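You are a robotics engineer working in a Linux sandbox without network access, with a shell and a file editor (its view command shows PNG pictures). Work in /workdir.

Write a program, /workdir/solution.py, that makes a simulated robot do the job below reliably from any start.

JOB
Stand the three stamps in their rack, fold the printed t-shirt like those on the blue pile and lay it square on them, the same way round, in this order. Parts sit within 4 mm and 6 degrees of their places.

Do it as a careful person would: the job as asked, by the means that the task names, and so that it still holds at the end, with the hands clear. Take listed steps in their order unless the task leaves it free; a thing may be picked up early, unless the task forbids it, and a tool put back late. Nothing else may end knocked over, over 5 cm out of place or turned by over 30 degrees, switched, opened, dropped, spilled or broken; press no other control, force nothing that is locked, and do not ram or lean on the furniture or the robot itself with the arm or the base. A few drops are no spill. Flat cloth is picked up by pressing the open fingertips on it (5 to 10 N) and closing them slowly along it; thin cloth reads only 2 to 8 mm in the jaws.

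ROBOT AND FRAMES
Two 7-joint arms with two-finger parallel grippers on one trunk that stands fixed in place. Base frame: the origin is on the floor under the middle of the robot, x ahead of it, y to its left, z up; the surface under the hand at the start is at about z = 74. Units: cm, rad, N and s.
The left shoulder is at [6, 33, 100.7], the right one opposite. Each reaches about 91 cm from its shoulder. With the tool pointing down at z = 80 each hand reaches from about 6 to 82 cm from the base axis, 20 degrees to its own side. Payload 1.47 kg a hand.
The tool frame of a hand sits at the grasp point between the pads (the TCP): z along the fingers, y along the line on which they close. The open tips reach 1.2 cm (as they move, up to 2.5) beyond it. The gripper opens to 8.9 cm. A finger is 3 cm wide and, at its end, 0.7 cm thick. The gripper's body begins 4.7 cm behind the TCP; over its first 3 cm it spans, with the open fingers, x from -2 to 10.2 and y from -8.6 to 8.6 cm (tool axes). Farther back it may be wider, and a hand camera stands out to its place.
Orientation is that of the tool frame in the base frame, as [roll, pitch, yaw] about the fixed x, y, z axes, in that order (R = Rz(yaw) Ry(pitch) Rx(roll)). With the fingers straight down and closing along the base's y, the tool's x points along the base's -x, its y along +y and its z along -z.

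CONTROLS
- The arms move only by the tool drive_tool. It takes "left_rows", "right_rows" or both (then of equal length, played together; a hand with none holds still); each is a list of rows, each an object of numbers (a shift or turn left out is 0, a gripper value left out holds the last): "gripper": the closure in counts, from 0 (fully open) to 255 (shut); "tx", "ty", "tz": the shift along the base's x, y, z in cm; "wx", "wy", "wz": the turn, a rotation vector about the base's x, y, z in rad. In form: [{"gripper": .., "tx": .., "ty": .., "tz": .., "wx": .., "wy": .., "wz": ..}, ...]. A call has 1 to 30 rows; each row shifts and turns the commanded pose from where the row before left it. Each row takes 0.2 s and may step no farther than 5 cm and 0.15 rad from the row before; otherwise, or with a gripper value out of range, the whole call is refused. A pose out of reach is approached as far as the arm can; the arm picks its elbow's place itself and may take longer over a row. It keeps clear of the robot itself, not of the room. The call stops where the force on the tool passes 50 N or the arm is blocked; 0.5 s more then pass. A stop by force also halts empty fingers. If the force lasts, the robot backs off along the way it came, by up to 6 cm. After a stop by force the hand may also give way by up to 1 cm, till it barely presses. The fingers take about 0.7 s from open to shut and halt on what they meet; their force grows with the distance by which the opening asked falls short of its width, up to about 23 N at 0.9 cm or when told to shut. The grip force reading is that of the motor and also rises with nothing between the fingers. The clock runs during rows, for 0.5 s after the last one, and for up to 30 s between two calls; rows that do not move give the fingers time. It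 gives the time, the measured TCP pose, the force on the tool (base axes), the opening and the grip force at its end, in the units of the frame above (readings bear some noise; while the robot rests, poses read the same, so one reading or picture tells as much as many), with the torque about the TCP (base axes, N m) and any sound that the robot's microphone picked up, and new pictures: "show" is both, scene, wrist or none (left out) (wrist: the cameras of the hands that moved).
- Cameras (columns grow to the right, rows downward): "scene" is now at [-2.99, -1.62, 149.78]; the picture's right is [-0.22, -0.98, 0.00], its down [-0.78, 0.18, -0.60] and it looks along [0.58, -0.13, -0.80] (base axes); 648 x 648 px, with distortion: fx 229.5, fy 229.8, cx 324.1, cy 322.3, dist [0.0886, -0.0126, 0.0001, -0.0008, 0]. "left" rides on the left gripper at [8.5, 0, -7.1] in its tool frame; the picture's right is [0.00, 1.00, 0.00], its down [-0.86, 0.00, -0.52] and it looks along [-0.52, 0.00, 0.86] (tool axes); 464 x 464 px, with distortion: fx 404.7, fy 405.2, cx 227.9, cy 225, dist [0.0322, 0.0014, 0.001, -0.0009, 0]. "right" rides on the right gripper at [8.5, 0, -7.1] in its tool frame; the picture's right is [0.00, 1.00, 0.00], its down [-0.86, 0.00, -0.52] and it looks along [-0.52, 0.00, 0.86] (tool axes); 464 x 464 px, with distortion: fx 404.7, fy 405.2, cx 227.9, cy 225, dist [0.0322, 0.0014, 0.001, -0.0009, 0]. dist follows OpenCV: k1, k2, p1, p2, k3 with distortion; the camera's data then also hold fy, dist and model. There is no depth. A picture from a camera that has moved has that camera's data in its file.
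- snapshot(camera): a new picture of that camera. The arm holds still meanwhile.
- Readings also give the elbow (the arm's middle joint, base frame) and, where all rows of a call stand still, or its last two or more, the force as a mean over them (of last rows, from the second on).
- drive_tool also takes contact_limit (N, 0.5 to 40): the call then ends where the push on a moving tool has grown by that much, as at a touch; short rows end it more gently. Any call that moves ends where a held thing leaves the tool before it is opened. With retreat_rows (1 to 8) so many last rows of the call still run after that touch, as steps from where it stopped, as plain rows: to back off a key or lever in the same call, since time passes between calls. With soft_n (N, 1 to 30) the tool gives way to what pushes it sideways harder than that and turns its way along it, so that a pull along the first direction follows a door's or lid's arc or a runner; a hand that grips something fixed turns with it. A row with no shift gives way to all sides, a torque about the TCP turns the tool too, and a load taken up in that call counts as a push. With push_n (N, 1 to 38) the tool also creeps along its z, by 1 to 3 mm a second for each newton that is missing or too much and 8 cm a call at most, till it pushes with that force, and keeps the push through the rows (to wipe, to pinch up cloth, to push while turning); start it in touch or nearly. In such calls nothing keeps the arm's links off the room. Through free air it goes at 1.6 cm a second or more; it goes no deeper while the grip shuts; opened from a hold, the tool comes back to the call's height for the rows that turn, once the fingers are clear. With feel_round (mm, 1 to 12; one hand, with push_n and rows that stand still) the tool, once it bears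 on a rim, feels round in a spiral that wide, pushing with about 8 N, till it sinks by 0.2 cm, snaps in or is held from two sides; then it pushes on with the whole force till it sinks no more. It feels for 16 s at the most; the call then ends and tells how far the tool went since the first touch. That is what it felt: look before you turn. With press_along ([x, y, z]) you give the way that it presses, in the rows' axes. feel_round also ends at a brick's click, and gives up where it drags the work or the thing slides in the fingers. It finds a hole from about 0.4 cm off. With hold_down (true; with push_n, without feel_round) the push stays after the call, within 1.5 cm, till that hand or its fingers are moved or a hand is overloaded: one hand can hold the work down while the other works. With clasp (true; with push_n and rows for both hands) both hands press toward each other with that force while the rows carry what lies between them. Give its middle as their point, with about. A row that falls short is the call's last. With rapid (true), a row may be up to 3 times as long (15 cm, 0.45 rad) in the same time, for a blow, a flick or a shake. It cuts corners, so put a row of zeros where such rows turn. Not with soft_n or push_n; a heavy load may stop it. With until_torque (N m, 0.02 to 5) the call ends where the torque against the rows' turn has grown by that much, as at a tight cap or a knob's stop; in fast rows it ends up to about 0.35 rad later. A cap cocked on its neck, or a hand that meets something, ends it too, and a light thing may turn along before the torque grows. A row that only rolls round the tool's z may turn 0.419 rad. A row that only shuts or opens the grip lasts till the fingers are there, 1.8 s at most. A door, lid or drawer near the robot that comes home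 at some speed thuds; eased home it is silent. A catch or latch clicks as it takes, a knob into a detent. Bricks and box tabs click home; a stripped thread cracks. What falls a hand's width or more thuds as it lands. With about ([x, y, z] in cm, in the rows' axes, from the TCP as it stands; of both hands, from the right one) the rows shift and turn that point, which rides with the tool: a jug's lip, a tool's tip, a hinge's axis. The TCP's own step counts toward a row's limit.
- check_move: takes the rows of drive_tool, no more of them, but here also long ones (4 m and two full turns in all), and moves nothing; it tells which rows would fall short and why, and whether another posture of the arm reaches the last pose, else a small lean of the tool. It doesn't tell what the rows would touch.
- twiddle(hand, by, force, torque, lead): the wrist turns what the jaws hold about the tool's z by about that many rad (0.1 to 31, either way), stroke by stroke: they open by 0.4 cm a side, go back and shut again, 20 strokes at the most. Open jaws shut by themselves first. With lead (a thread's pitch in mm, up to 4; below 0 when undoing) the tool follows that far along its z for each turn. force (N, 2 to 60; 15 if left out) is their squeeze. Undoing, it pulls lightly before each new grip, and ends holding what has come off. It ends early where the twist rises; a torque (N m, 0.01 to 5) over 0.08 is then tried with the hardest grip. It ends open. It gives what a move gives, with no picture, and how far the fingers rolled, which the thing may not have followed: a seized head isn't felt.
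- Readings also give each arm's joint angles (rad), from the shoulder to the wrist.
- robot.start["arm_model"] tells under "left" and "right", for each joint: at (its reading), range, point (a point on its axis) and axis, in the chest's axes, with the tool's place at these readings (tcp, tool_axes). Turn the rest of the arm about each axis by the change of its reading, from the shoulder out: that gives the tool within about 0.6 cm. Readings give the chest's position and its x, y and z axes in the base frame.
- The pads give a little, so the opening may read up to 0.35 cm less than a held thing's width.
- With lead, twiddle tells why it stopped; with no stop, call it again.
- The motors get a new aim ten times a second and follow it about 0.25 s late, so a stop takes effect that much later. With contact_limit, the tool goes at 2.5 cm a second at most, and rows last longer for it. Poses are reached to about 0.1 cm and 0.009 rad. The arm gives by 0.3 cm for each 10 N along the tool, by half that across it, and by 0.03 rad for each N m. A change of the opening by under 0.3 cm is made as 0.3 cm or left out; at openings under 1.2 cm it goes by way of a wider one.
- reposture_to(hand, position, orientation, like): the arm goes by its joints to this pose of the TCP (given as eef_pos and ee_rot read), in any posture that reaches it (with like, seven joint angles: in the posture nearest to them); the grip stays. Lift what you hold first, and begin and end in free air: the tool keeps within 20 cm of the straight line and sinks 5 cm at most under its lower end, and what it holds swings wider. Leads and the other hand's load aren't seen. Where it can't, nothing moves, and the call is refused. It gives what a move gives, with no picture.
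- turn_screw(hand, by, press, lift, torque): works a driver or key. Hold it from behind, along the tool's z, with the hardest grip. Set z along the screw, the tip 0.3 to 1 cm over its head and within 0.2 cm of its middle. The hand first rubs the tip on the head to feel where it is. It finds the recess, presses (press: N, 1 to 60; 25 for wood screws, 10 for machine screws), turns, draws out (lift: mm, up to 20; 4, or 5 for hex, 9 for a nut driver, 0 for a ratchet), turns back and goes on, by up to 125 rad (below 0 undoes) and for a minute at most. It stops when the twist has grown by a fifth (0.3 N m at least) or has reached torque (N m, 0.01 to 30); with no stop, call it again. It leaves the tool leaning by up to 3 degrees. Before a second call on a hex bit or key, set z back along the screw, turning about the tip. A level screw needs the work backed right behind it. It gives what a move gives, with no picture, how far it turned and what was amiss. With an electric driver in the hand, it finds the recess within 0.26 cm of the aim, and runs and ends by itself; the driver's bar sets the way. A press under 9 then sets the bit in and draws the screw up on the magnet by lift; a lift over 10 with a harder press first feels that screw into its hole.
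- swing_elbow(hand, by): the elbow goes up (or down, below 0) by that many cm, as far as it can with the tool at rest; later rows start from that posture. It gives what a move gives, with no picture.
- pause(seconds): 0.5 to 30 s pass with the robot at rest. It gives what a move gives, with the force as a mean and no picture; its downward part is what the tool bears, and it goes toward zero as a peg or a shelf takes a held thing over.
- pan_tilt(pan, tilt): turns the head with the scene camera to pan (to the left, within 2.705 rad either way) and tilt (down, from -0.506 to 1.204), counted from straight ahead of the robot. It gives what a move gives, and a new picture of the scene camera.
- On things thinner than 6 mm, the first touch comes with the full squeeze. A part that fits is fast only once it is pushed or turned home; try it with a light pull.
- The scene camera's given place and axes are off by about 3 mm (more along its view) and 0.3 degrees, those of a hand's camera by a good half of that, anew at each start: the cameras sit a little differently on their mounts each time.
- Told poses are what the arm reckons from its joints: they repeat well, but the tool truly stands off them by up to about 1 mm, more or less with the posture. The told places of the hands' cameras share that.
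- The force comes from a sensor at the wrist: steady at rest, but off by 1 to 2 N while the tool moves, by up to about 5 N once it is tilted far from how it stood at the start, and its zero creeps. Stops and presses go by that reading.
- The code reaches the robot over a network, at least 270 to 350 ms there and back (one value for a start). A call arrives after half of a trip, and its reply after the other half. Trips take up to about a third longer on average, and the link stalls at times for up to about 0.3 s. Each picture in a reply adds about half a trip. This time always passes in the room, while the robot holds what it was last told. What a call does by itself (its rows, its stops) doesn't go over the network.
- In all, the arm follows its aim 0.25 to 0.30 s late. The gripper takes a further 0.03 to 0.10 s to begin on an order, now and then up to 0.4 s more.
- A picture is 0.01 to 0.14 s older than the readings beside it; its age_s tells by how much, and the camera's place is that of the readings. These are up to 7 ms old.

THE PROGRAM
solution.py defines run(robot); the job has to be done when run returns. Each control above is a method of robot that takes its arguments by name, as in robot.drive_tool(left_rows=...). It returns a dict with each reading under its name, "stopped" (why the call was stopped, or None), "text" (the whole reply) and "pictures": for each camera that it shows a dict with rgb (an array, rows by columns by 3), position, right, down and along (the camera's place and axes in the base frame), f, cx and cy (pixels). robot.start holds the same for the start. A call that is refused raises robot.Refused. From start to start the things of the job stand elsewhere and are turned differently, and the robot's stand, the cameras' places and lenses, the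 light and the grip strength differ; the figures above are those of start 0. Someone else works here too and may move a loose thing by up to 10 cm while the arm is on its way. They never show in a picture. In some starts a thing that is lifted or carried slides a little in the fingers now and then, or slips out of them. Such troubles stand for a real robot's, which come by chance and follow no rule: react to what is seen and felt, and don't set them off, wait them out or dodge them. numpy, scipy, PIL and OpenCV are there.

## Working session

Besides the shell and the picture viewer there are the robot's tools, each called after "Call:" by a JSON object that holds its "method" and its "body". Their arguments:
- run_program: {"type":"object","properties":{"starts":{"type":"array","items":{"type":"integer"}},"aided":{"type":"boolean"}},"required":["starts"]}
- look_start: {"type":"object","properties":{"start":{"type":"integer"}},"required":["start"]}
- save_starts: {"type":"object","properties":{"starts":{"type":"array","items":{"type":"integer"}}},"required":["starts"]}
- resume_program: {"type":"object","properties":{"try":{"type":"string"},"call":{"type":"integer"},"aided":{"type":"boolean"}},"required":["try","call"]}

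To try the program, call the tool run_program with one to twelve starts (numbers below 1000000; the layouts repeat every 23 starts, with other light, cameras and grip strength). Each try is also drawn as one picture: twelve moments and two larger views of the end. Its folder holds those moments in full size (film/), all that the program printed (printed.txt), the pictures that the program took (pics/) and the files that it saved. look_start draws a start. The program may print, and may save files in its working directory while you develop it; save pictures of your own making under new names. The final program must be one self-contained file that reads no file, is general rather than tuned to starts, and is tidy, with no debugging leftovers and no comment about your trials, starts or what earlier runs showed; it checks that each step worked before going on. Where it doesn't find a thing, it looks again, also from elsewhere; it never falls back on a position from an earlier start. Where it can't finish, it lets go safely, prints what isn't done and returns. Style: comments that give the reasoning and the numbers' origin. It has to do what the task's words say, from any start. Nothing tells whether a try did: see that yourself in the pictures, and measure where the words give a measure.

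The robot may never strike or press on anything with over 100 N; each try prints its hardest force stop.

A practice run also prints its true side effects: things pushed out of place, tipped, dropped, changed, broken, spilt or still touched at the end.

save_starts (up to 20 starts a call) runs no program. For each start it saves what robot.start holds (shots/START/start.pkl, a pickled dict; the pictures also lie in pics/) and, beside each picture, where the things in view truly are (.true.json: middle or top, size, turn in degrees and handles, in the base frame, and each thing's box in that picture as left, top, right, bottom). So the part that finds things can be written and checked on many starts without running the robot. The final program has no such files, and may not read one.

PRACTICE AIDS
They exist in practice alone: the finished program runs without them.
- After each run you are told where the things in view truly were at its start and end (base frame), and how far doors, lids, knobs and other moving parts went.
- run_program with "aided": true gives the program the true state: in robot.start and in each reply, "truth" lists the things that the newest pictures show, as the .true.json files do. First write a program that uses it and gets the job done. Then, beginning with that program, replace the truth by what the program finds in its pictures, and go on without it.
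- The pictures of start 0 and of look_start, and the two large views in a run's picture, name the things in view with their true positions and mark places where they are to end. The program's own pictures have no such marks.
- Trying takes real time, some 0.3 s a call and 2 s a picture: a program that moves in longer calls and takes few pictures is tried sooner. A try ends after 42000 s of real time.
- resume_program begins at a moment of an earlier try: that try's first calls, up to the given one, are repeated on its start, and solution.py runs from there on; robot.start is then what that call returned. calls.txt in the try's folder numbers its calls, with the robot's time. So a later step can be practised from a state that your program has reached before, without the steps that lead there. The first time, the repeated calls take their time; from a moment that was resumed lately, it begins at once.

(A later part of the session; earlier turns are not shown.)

View /workdir/dev/a.png

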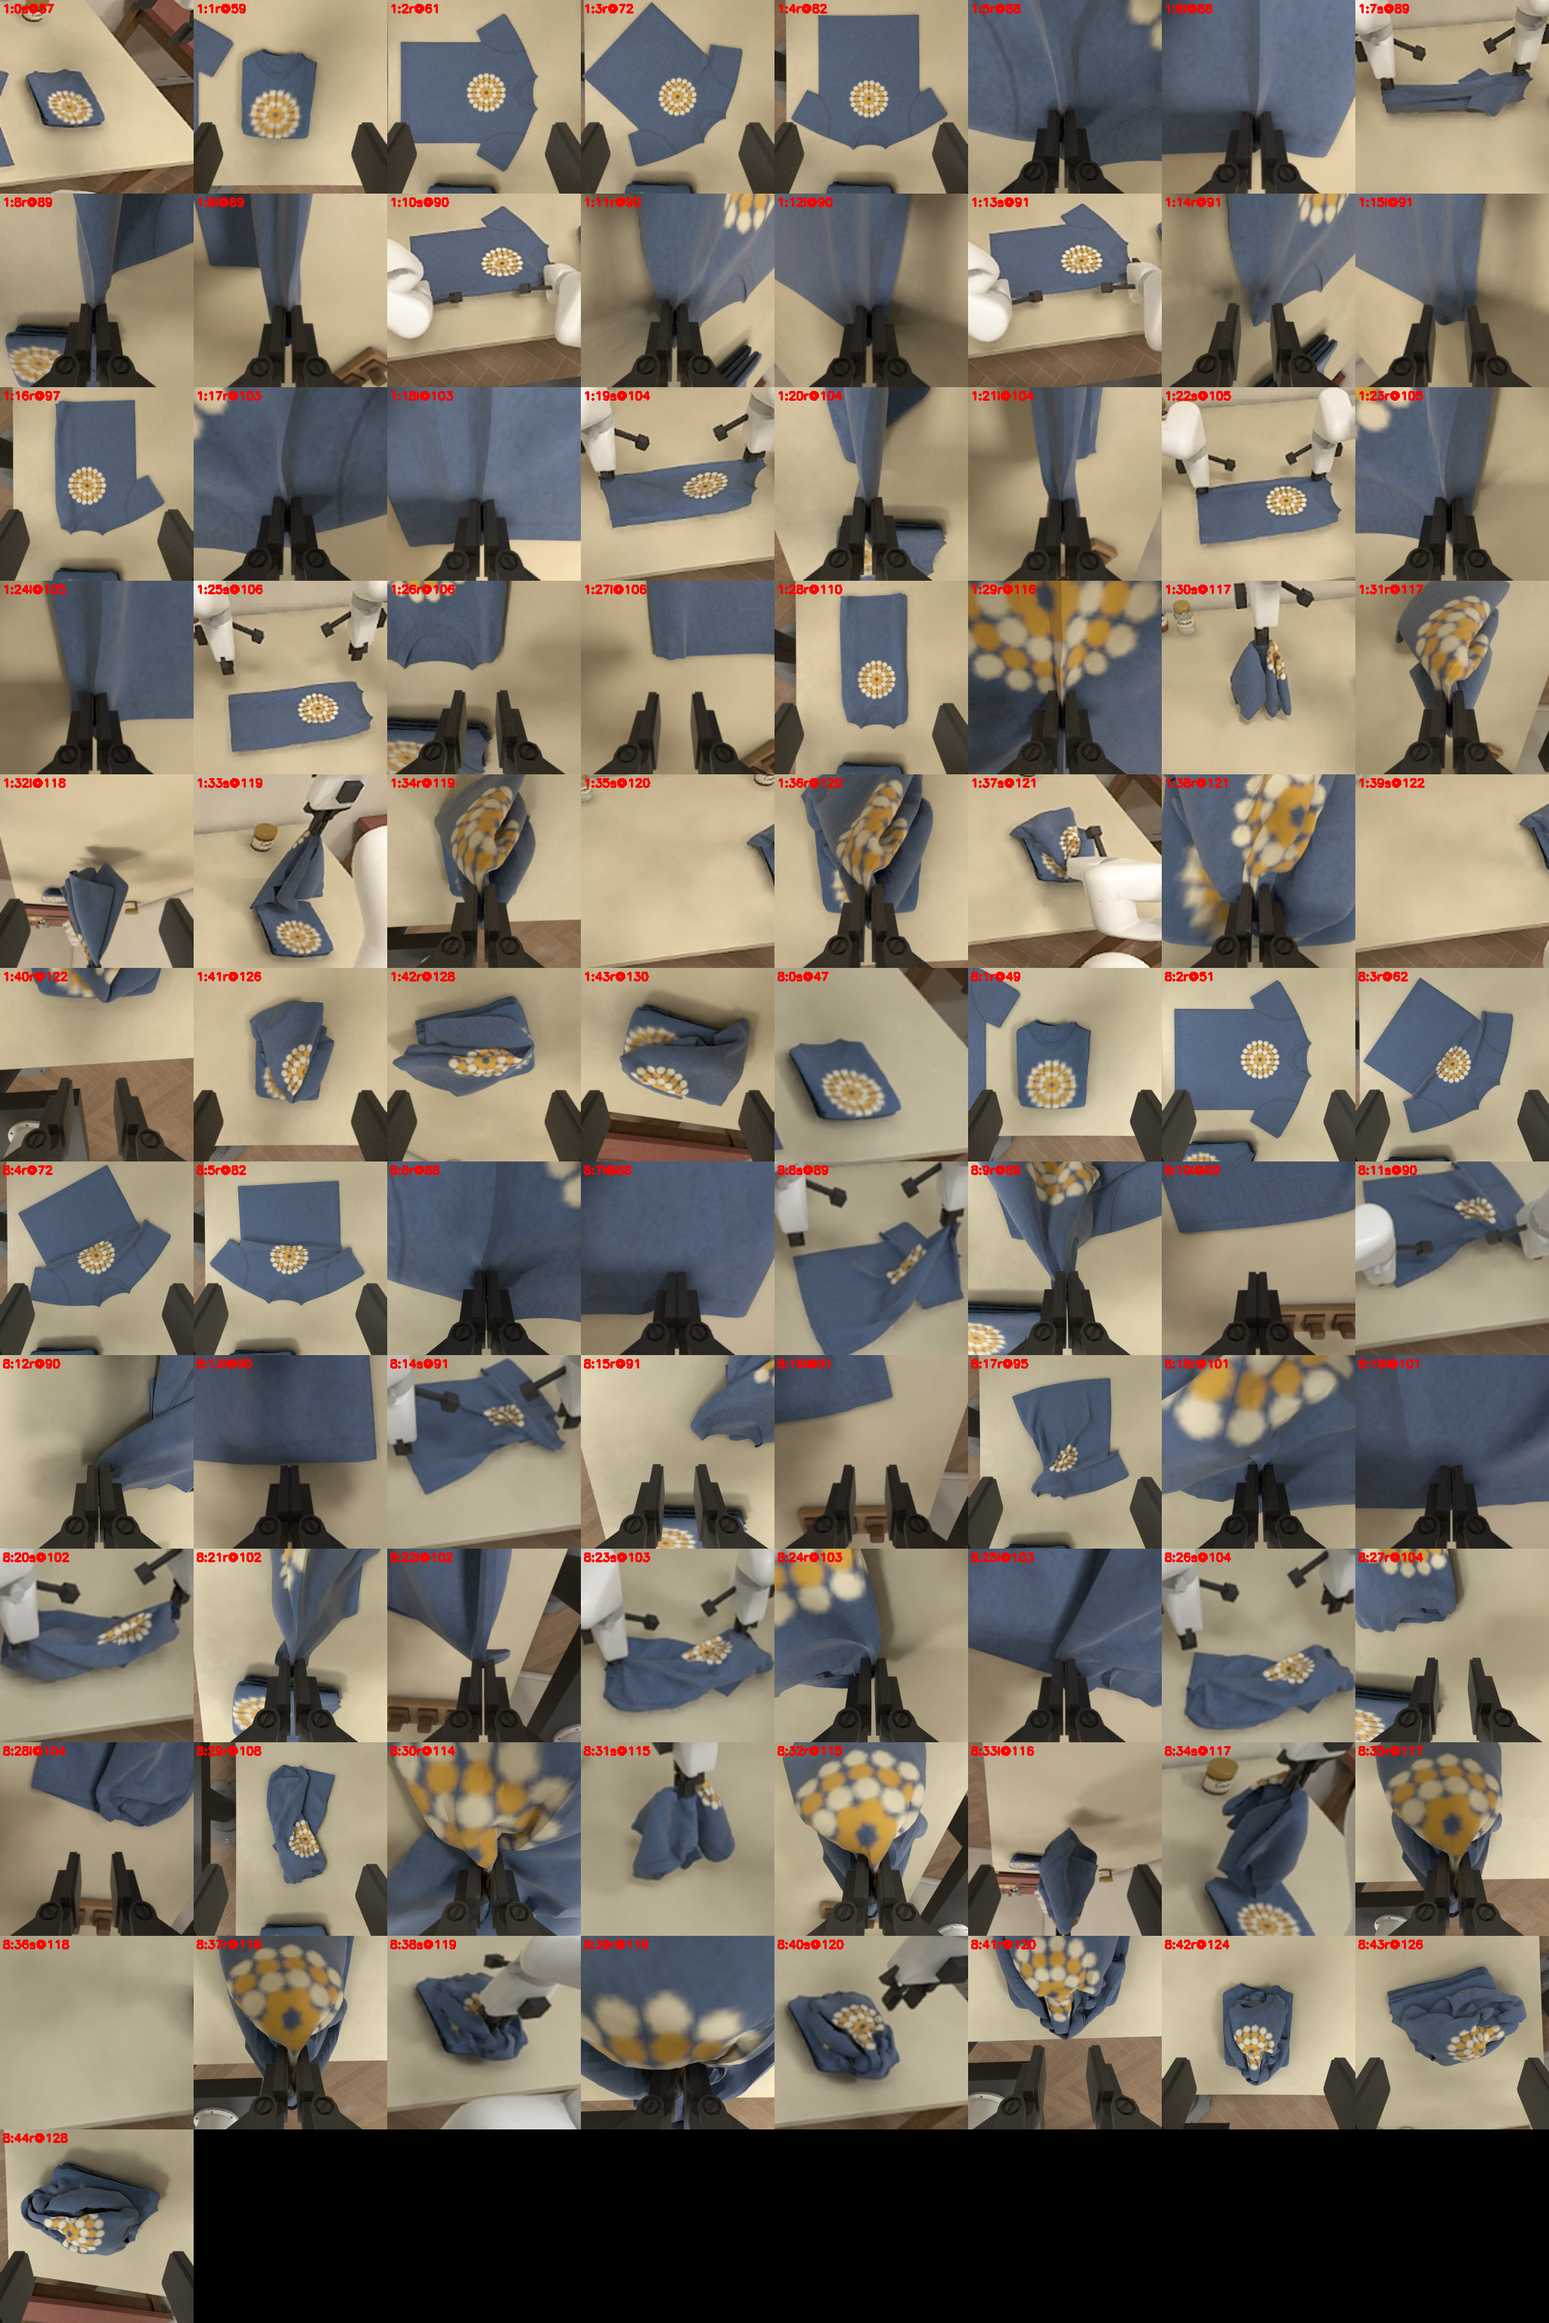

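```bash
cd /workdir/dev && grep -n "#\|TROUBLE" ../runs/009_start3/log.txt | sed -n 1,70p | cut -c1-150; cat ../runs/009_start3/printed.txt | head -30; cat e7.py; cat e6.py; cut -c1-330 ../runs/010_start1/log.txt | tail -22
```

```text
4:   # table [37.8, -83.5, 56.5]
8:   # rack [66.63, 21.81, 74.0, 7.65] 0.7
9:   # handle 0.24
10:   # handle 0.1
11:   # handle 0.18
16:   # spot_stamp [53.66, 10.15, 74.0, 59.23] 0.81 [0.73, 0.46]
17:   # grip 0.0 90.0 0.0 0.0
20:   # pick [53.77, 10.09, 74.0, 59.23] 0.67
23:   # held [-0.02, 0.13, 4.54] [0.02, 0.1, 0.0] 0.6
25:   # slid 0.0
26:   # pocket [-0.29, -0.15, 0.0] 0.59
28:   # down -0.06 [-1.0, 1.0, 0.0]
30:   # slid 0.0
31:   # pocket [-0.42, 0.01, 0.0] 0.57
33:   # down -0.03 [-1.0, -1.0, 0.0]
37:   # rack [66.48, 21.77, 74.0, 6.92] 0.65
38:   # handle 0.5
39:   # handle 0.16
40:   # handle 0.18
45:   # spot_stamp [51.49, 27.08, 74.0, 164.83] 0.8 [0.69, 0.48]
46:   # grip 1.0 0.0 180.0 0.0
49:   # pick [51.58, 27.03, 74.0, 165.49] 0.6
52:   # held [0.0, 0.16, 4.52] [0.08, 0.14, 0.0] 0.51
54:   # slid 0.0
55:   # pocket [0.02, 0.07, 0.0] 0.55
57:   # down -0.03 [-1.0, 1.0, 0.0]
61:   # rack [66.4, 21.88, 74.0, 6.77] 0.69
62:   # handle 0.42
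63:   # handle 0.56
64:   # handle 0.21
69:   # spot_stamp [42.95, 13.98, 74.0, 93.79] 0.79 [0.72, 0.47]
70:   # grip 2.0 0.0 180.0 0.0
73:   # pick [42.88, 13.9, 74.0, 93.57] 0.66
76:   # held [0.04, 0.08, 4.55] [-0.07, 0.1, 0.0] 0.51
78:   # slid 0.0
79:   # pocket [0.0, 0.14, 0.0] 0.59
81:   # down -0.09 [-1.0, 1.0, 0.0]
83:   # slid 0.0
84:   # pocket [-0.13, 0.21, 0.0] 0.58
86:   # down -0.06 [-1.0, -1.0, 0.0]
93:   # rack [66.18, 21.91, 74.0, 7.51] 0.65
94:   # handle 0.63
95:   # handle 0.55
96:   # handle 0.17
101:   # spot_stamp [42.93, 14.1, 74.0, 93.79] 0.79 [0.72, 0.48]
102:   # grip 2.0 0.0 180.0 0.0
105:   # pick [42.94, 14.01, 74.0, 93.79] 0.66
108:   # held [-0.0, 0.14, 4.61] [0.02, 0.17, 0.0] 0.52
110:   # slid 0.0
111:   # pocket [0.03, -0.06, 0.0] 0.58
113:   # down -0.02 [-1.0, 1.0, 0.0]
117:   # rack [66.06, 22.05, 74.0, 7.86] 0.58
118:   # handle 0.57
119:   # handle 0.54
120:   # handle 0.62
126:   # shirt [58.57, -53.55, 78.1, -3.25] 352.86 [[-5.7, -9.1], [15.77, 8.92]] 1.0 [[-8.4, 8.01], [-8.75, 8.63], [-9.0, 8.91]]
129:   # shirt [70.09, -14.85, 74.4, -0.25] 1514.28 [[-27.91, -25.6], [16.62, 25.57]] 0.0 [[-8.23, 16.27], [-16.52, 16.31], [-16.49, 16.35], [-24.94, 
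130:   # next place [66.07, -16.96, 74.4, -45.12] [0.0, 0.0, 0.0] 0.0
131:   # spots [[-16.0, 9.6, 0.0], [0.8, -12.0, 0.0]] 16.66
143:   # shirt [65.99, -16.68, 74.4, -43.75] 1544.39 [[-27.69, -25.6], [16.44, 25.45]] 0.0 [[-16.34, 16.56], [-16.32, 16.47], [-16.4, 16.39], [-25.11,
144:   # next place [60.0, -17.0, 74.4, -90.0] [0.0, 0.0, 0.0] 14.91
145:   # spots [[-20.8, 0.0, 0.0], [5.6, 0.0, 0.0]] 18.07
156:   # shirt [59.89, -16.65, 74.4, -88.25] 1326.42 [[-29.19, -23.94], [16.74, 24.29]] 0.0 [[-15.31, 7.54], [-15.28, 11.4], [-15.22, 18.96], [-23.2, 
173:   # shirt [57.11, -16.6, 74.8, -89.75] 1101.14 [[-29.08, -11.1], [16.37, 25.23]] 1.0 [[-9.66, 9.51], [-10.54, 13.13], [-11.08, 19.75], [-10.62, 2
190:   # shirt [59.95, -16.16, 74.8, -89.75] 966.89 [[-29.2, -13.15], [16.75, 10.76]] 1.0 [[-12.57, 10.27], [-12.95, 10.56], [-13.15, 10.68], [-12.36,
212:   # shirt [60.27, -56.04, 80.1, -2.25] 388.03 [[-7.35, -7.07], [17.31, 10.82]] 1.0 [[-5.89, 10.13], [-7.07, 10.61], [-6.42, 10.1]]
def run(robot):
    robot=Spy(robot)
    arms=Arms(robot)
    key=robot.start['left_eef_pos'][0]
    mid={43.52:(55,-15),43.8:(58,-5),43.85:(48,-22),49.49:(50,-10)}[key]
    for lean in (0,12):
      for yaw in (10,-20,-40,-55,-70,-85):
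        for h in HANDS: arms.park(h)
        P=Place(*mid,83,yaw)
        def W(h,d):
            s=1 if h=='left' else -1
            return tips_at(P.to_base((0,s*d,0)),tool(yaw-90*s,lean),3.5,1.0)
        try:
            arms.travel('right',W('right',6.5))
            w=W('left',6.5); w=w._replace(pos=w.pos+(-2,14,0)); arms.travel('left',w)
        except Trouble as e: print('RES',lean,yaw,e); continue
        res=[]
        for d in (6.5,4.5):
            arms.move('left',W('left',d)._replace(step=2)); res+=[np.linalg.norm(arms.pose('left').pos-W('left',d).pos),stretch('left',W('left',d))]
        note('RES',mid,lean,yaw,res,wrist_roll('left',w),wrist_roll('right',W('right',6.5)))
        arms.move('left',w._replace(step=4))
def run(robot):
    robot=Spy(robot)
    arms=Arms(robot)
    for h in HANDS: arms.park(h)
    arms.reading=robot.pan_tilt(pan=-0.3,tilt=0.93)
    t=max((t for t in robot.truth if t['name'].startswith('folded')),key=lambda t:t['centre'][2]); print(t)
    pile=Place(*t['centre'][:2],74,t['yaw']+90)
    rot=tool(pile.yaw+180)
    arms.travel('right',tips_at(pile.to_base((0,0,16)),rot,0))
    for x,y in ((0,0),(0,7.5),(-9,0),(9,5)):
        arms.move('right',tips_at(pile.to_base((x,y,5.5)),rot,0))
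        arms.move('right',tips_at(pile.to_base((x,y,3)),rot,0,0.2),contact_limit=3)
        note('top',x,y,arms.pose('right').pos[2]-2.4)
        arms.move('right',tips_at(pile.to_base((x,y,6)),rot,0))
    rot=tool(pile.yaw+90)
    arms.travel('right',tips_at(pile.to_base((0,-14,16)),rot,8.9))
    arms.move('right',tips_at(pile.to_base((0,-14,0.6)),rot,8.9,2),show='wrist')
    arms.move('right',tips_at(pile.to_base((0,-9,0.6)),rot,8.9,0.3),contact_limit=10,show='both')
    print([(t['centre'],t['yaw']) for t in robot.truth if t['name'].startswith('folded')])
    arms.move('right',tips_at(pile.to_base((0,-14,0.6)),rot,8.9,2))
    side_views(arms,pile._replace(z=77).shifted([-4,0,0]),(70,180,290))
@12 [28|22] drive r:[42.96, -52.28, 81.91] F[0.1, -0.1, 0.0] w0.0 e[13, -36, 130] j[-0.4, 0.1, -0.1, 2.4, 0.0, 0.6, -0.4] 
@13 [31|24] drive r:[43.05, -52.29, 80.53] F[0.2, -0.1, 0.0] w0.0 e[14, -37, 129] j[-0.4, 0.1, -0.1, 2.4, -0.0, 0.6, -0.4] stopped in row 10 (right hand): the force on the tool changed by as much as was asked; the commanded pose now lies on the row's line, as far along as the tool got
   # top -9.0 0.0 78.13
@14 [32|25] drive r:[43.02, -52.28, 82.42] F[0.1, 0.0, 0.1] w0.0 e[12, -36, 130] j[-0.4, 0.1, -0.1, 2.4, 0.0, 0.7, -0.4] 
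@15 [34|27] drive r:[61.26, -48.45, 81.86] F[-0.3, -0.2, 0.3] w0.0 e[24, -38, 124] j[-0.3, 0.5, 0.0, 1.8, -0.0, 0.8, -0.2] 
@16 [37|30] drive r:[61.36, -48.59, 80.48] F[-0.2, 0.1, 0.5] w0.0 e[25, -38, 123] j[-0.3, 0.5, 0.0, 1.8, -0.0, 0.8, -0.2] stopped in row 10 (right hand): the force on the tool changed by as much as was asked; the commanded pose now lies on the row's line, as far along as the tool got
   # top 9.0 5.0 78.08
@17 [38|32] drive r:[61.29, -48.48, 82.41] F[0.3, 0.0, 0.2] w0.0 e[24, -38, 124] j[-0.3, 0.5, 0.0, 1.8, -0.0, 0.8, -0.2] 
@18 [39|33] drive r:[61.3, -48.48, 89.96] F[0.3, -0.1, -0.3] w0.0 e[22, -37, 126] j[-0.3, 0.4, 0.0, 1.7, 0.0, 1.0, -0.2] 
@19 [42|36] repos r:[51.02, -66.81, 91.21] F[0.2, -0.1, 0.1] w0.0 e[19, -41, 126] j[-0.5, 0.4, -0.1, 1.7, 0.1, 1.0, 1.0] 
@20 [44|37] drive r:[51.04, -66.82, 91.24] F[0.0, -0.1, 0.1] w8.87 e[19, -41, 126] j[-0.5, 0.4, -0.1, 1.7, 0.1, 1.0, 1.0] 
@21 [47|39] drive r:[51.06, -66.88, 75.8] F[0.3, 0.0, 0.1] w8.87 e[24, -44, 122] j[-0.5, 0.6, -0.1, 1.8, 0.1, 0.7, 0.9] right 
@22 [51|45] drive r:[51.36, -61.96, 75.73] F[-0.2, -0.9, 0.2] w8.87 e[23, -42, 123] j[-0.4, 0.5, -0.1, 2.0, 0.1, 0.6, 1.0] scene right 
[([52.7, -51.6, 75.0], -92.0), ([51.7, -50.8, 77.1], -90.0)]
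@23 [53|47] drive r:[51.09, -66.85, 75.81] F[0.1, -0.1, -0.1] w8.87 e[24, -44, 122] j[-0.5, 0.6, -0.1, 1.8, 0.1, 0.7, 0.9] 
@24 [56|48] drive r:[51.07, -66.9, 89.96] F[-0.3, -0.1, 0.2] w8.87 e[19, -41, 126] j[-0.5, 0.4, -0.1, 1.8, 0.1, 1.0, 1.0] 
@25 [57|49] repos r:[46.46, -65.54, 97.71] F[0.2, 0.1, -0.3] w8.87 e[14, -41, 128] j[-0.8, 0.2, -0.0, 1.8, 0.2, 1.3, 1.2] 
@26 snapshot right 
@27 [61|52] repos r:[58.02, -53.55, 101.13] F[-0.1, -0.1, 0.2] w8.87 e[15, -37, 129] j[-0.5, 0.2, 0.1, 1.7, 0.0, 1.1, -0.3] 
@28 snapshot right 
@29 [64|54] repos r:[48.22, -40.17, 97.66] F[0.1, -0.4, 0.4] w8.87 e[5, -35, 130] j[0.3, -0.2, -0.4, 2.2, -0.3, 1.0, -1.7] 
@30 snapshot right 
```

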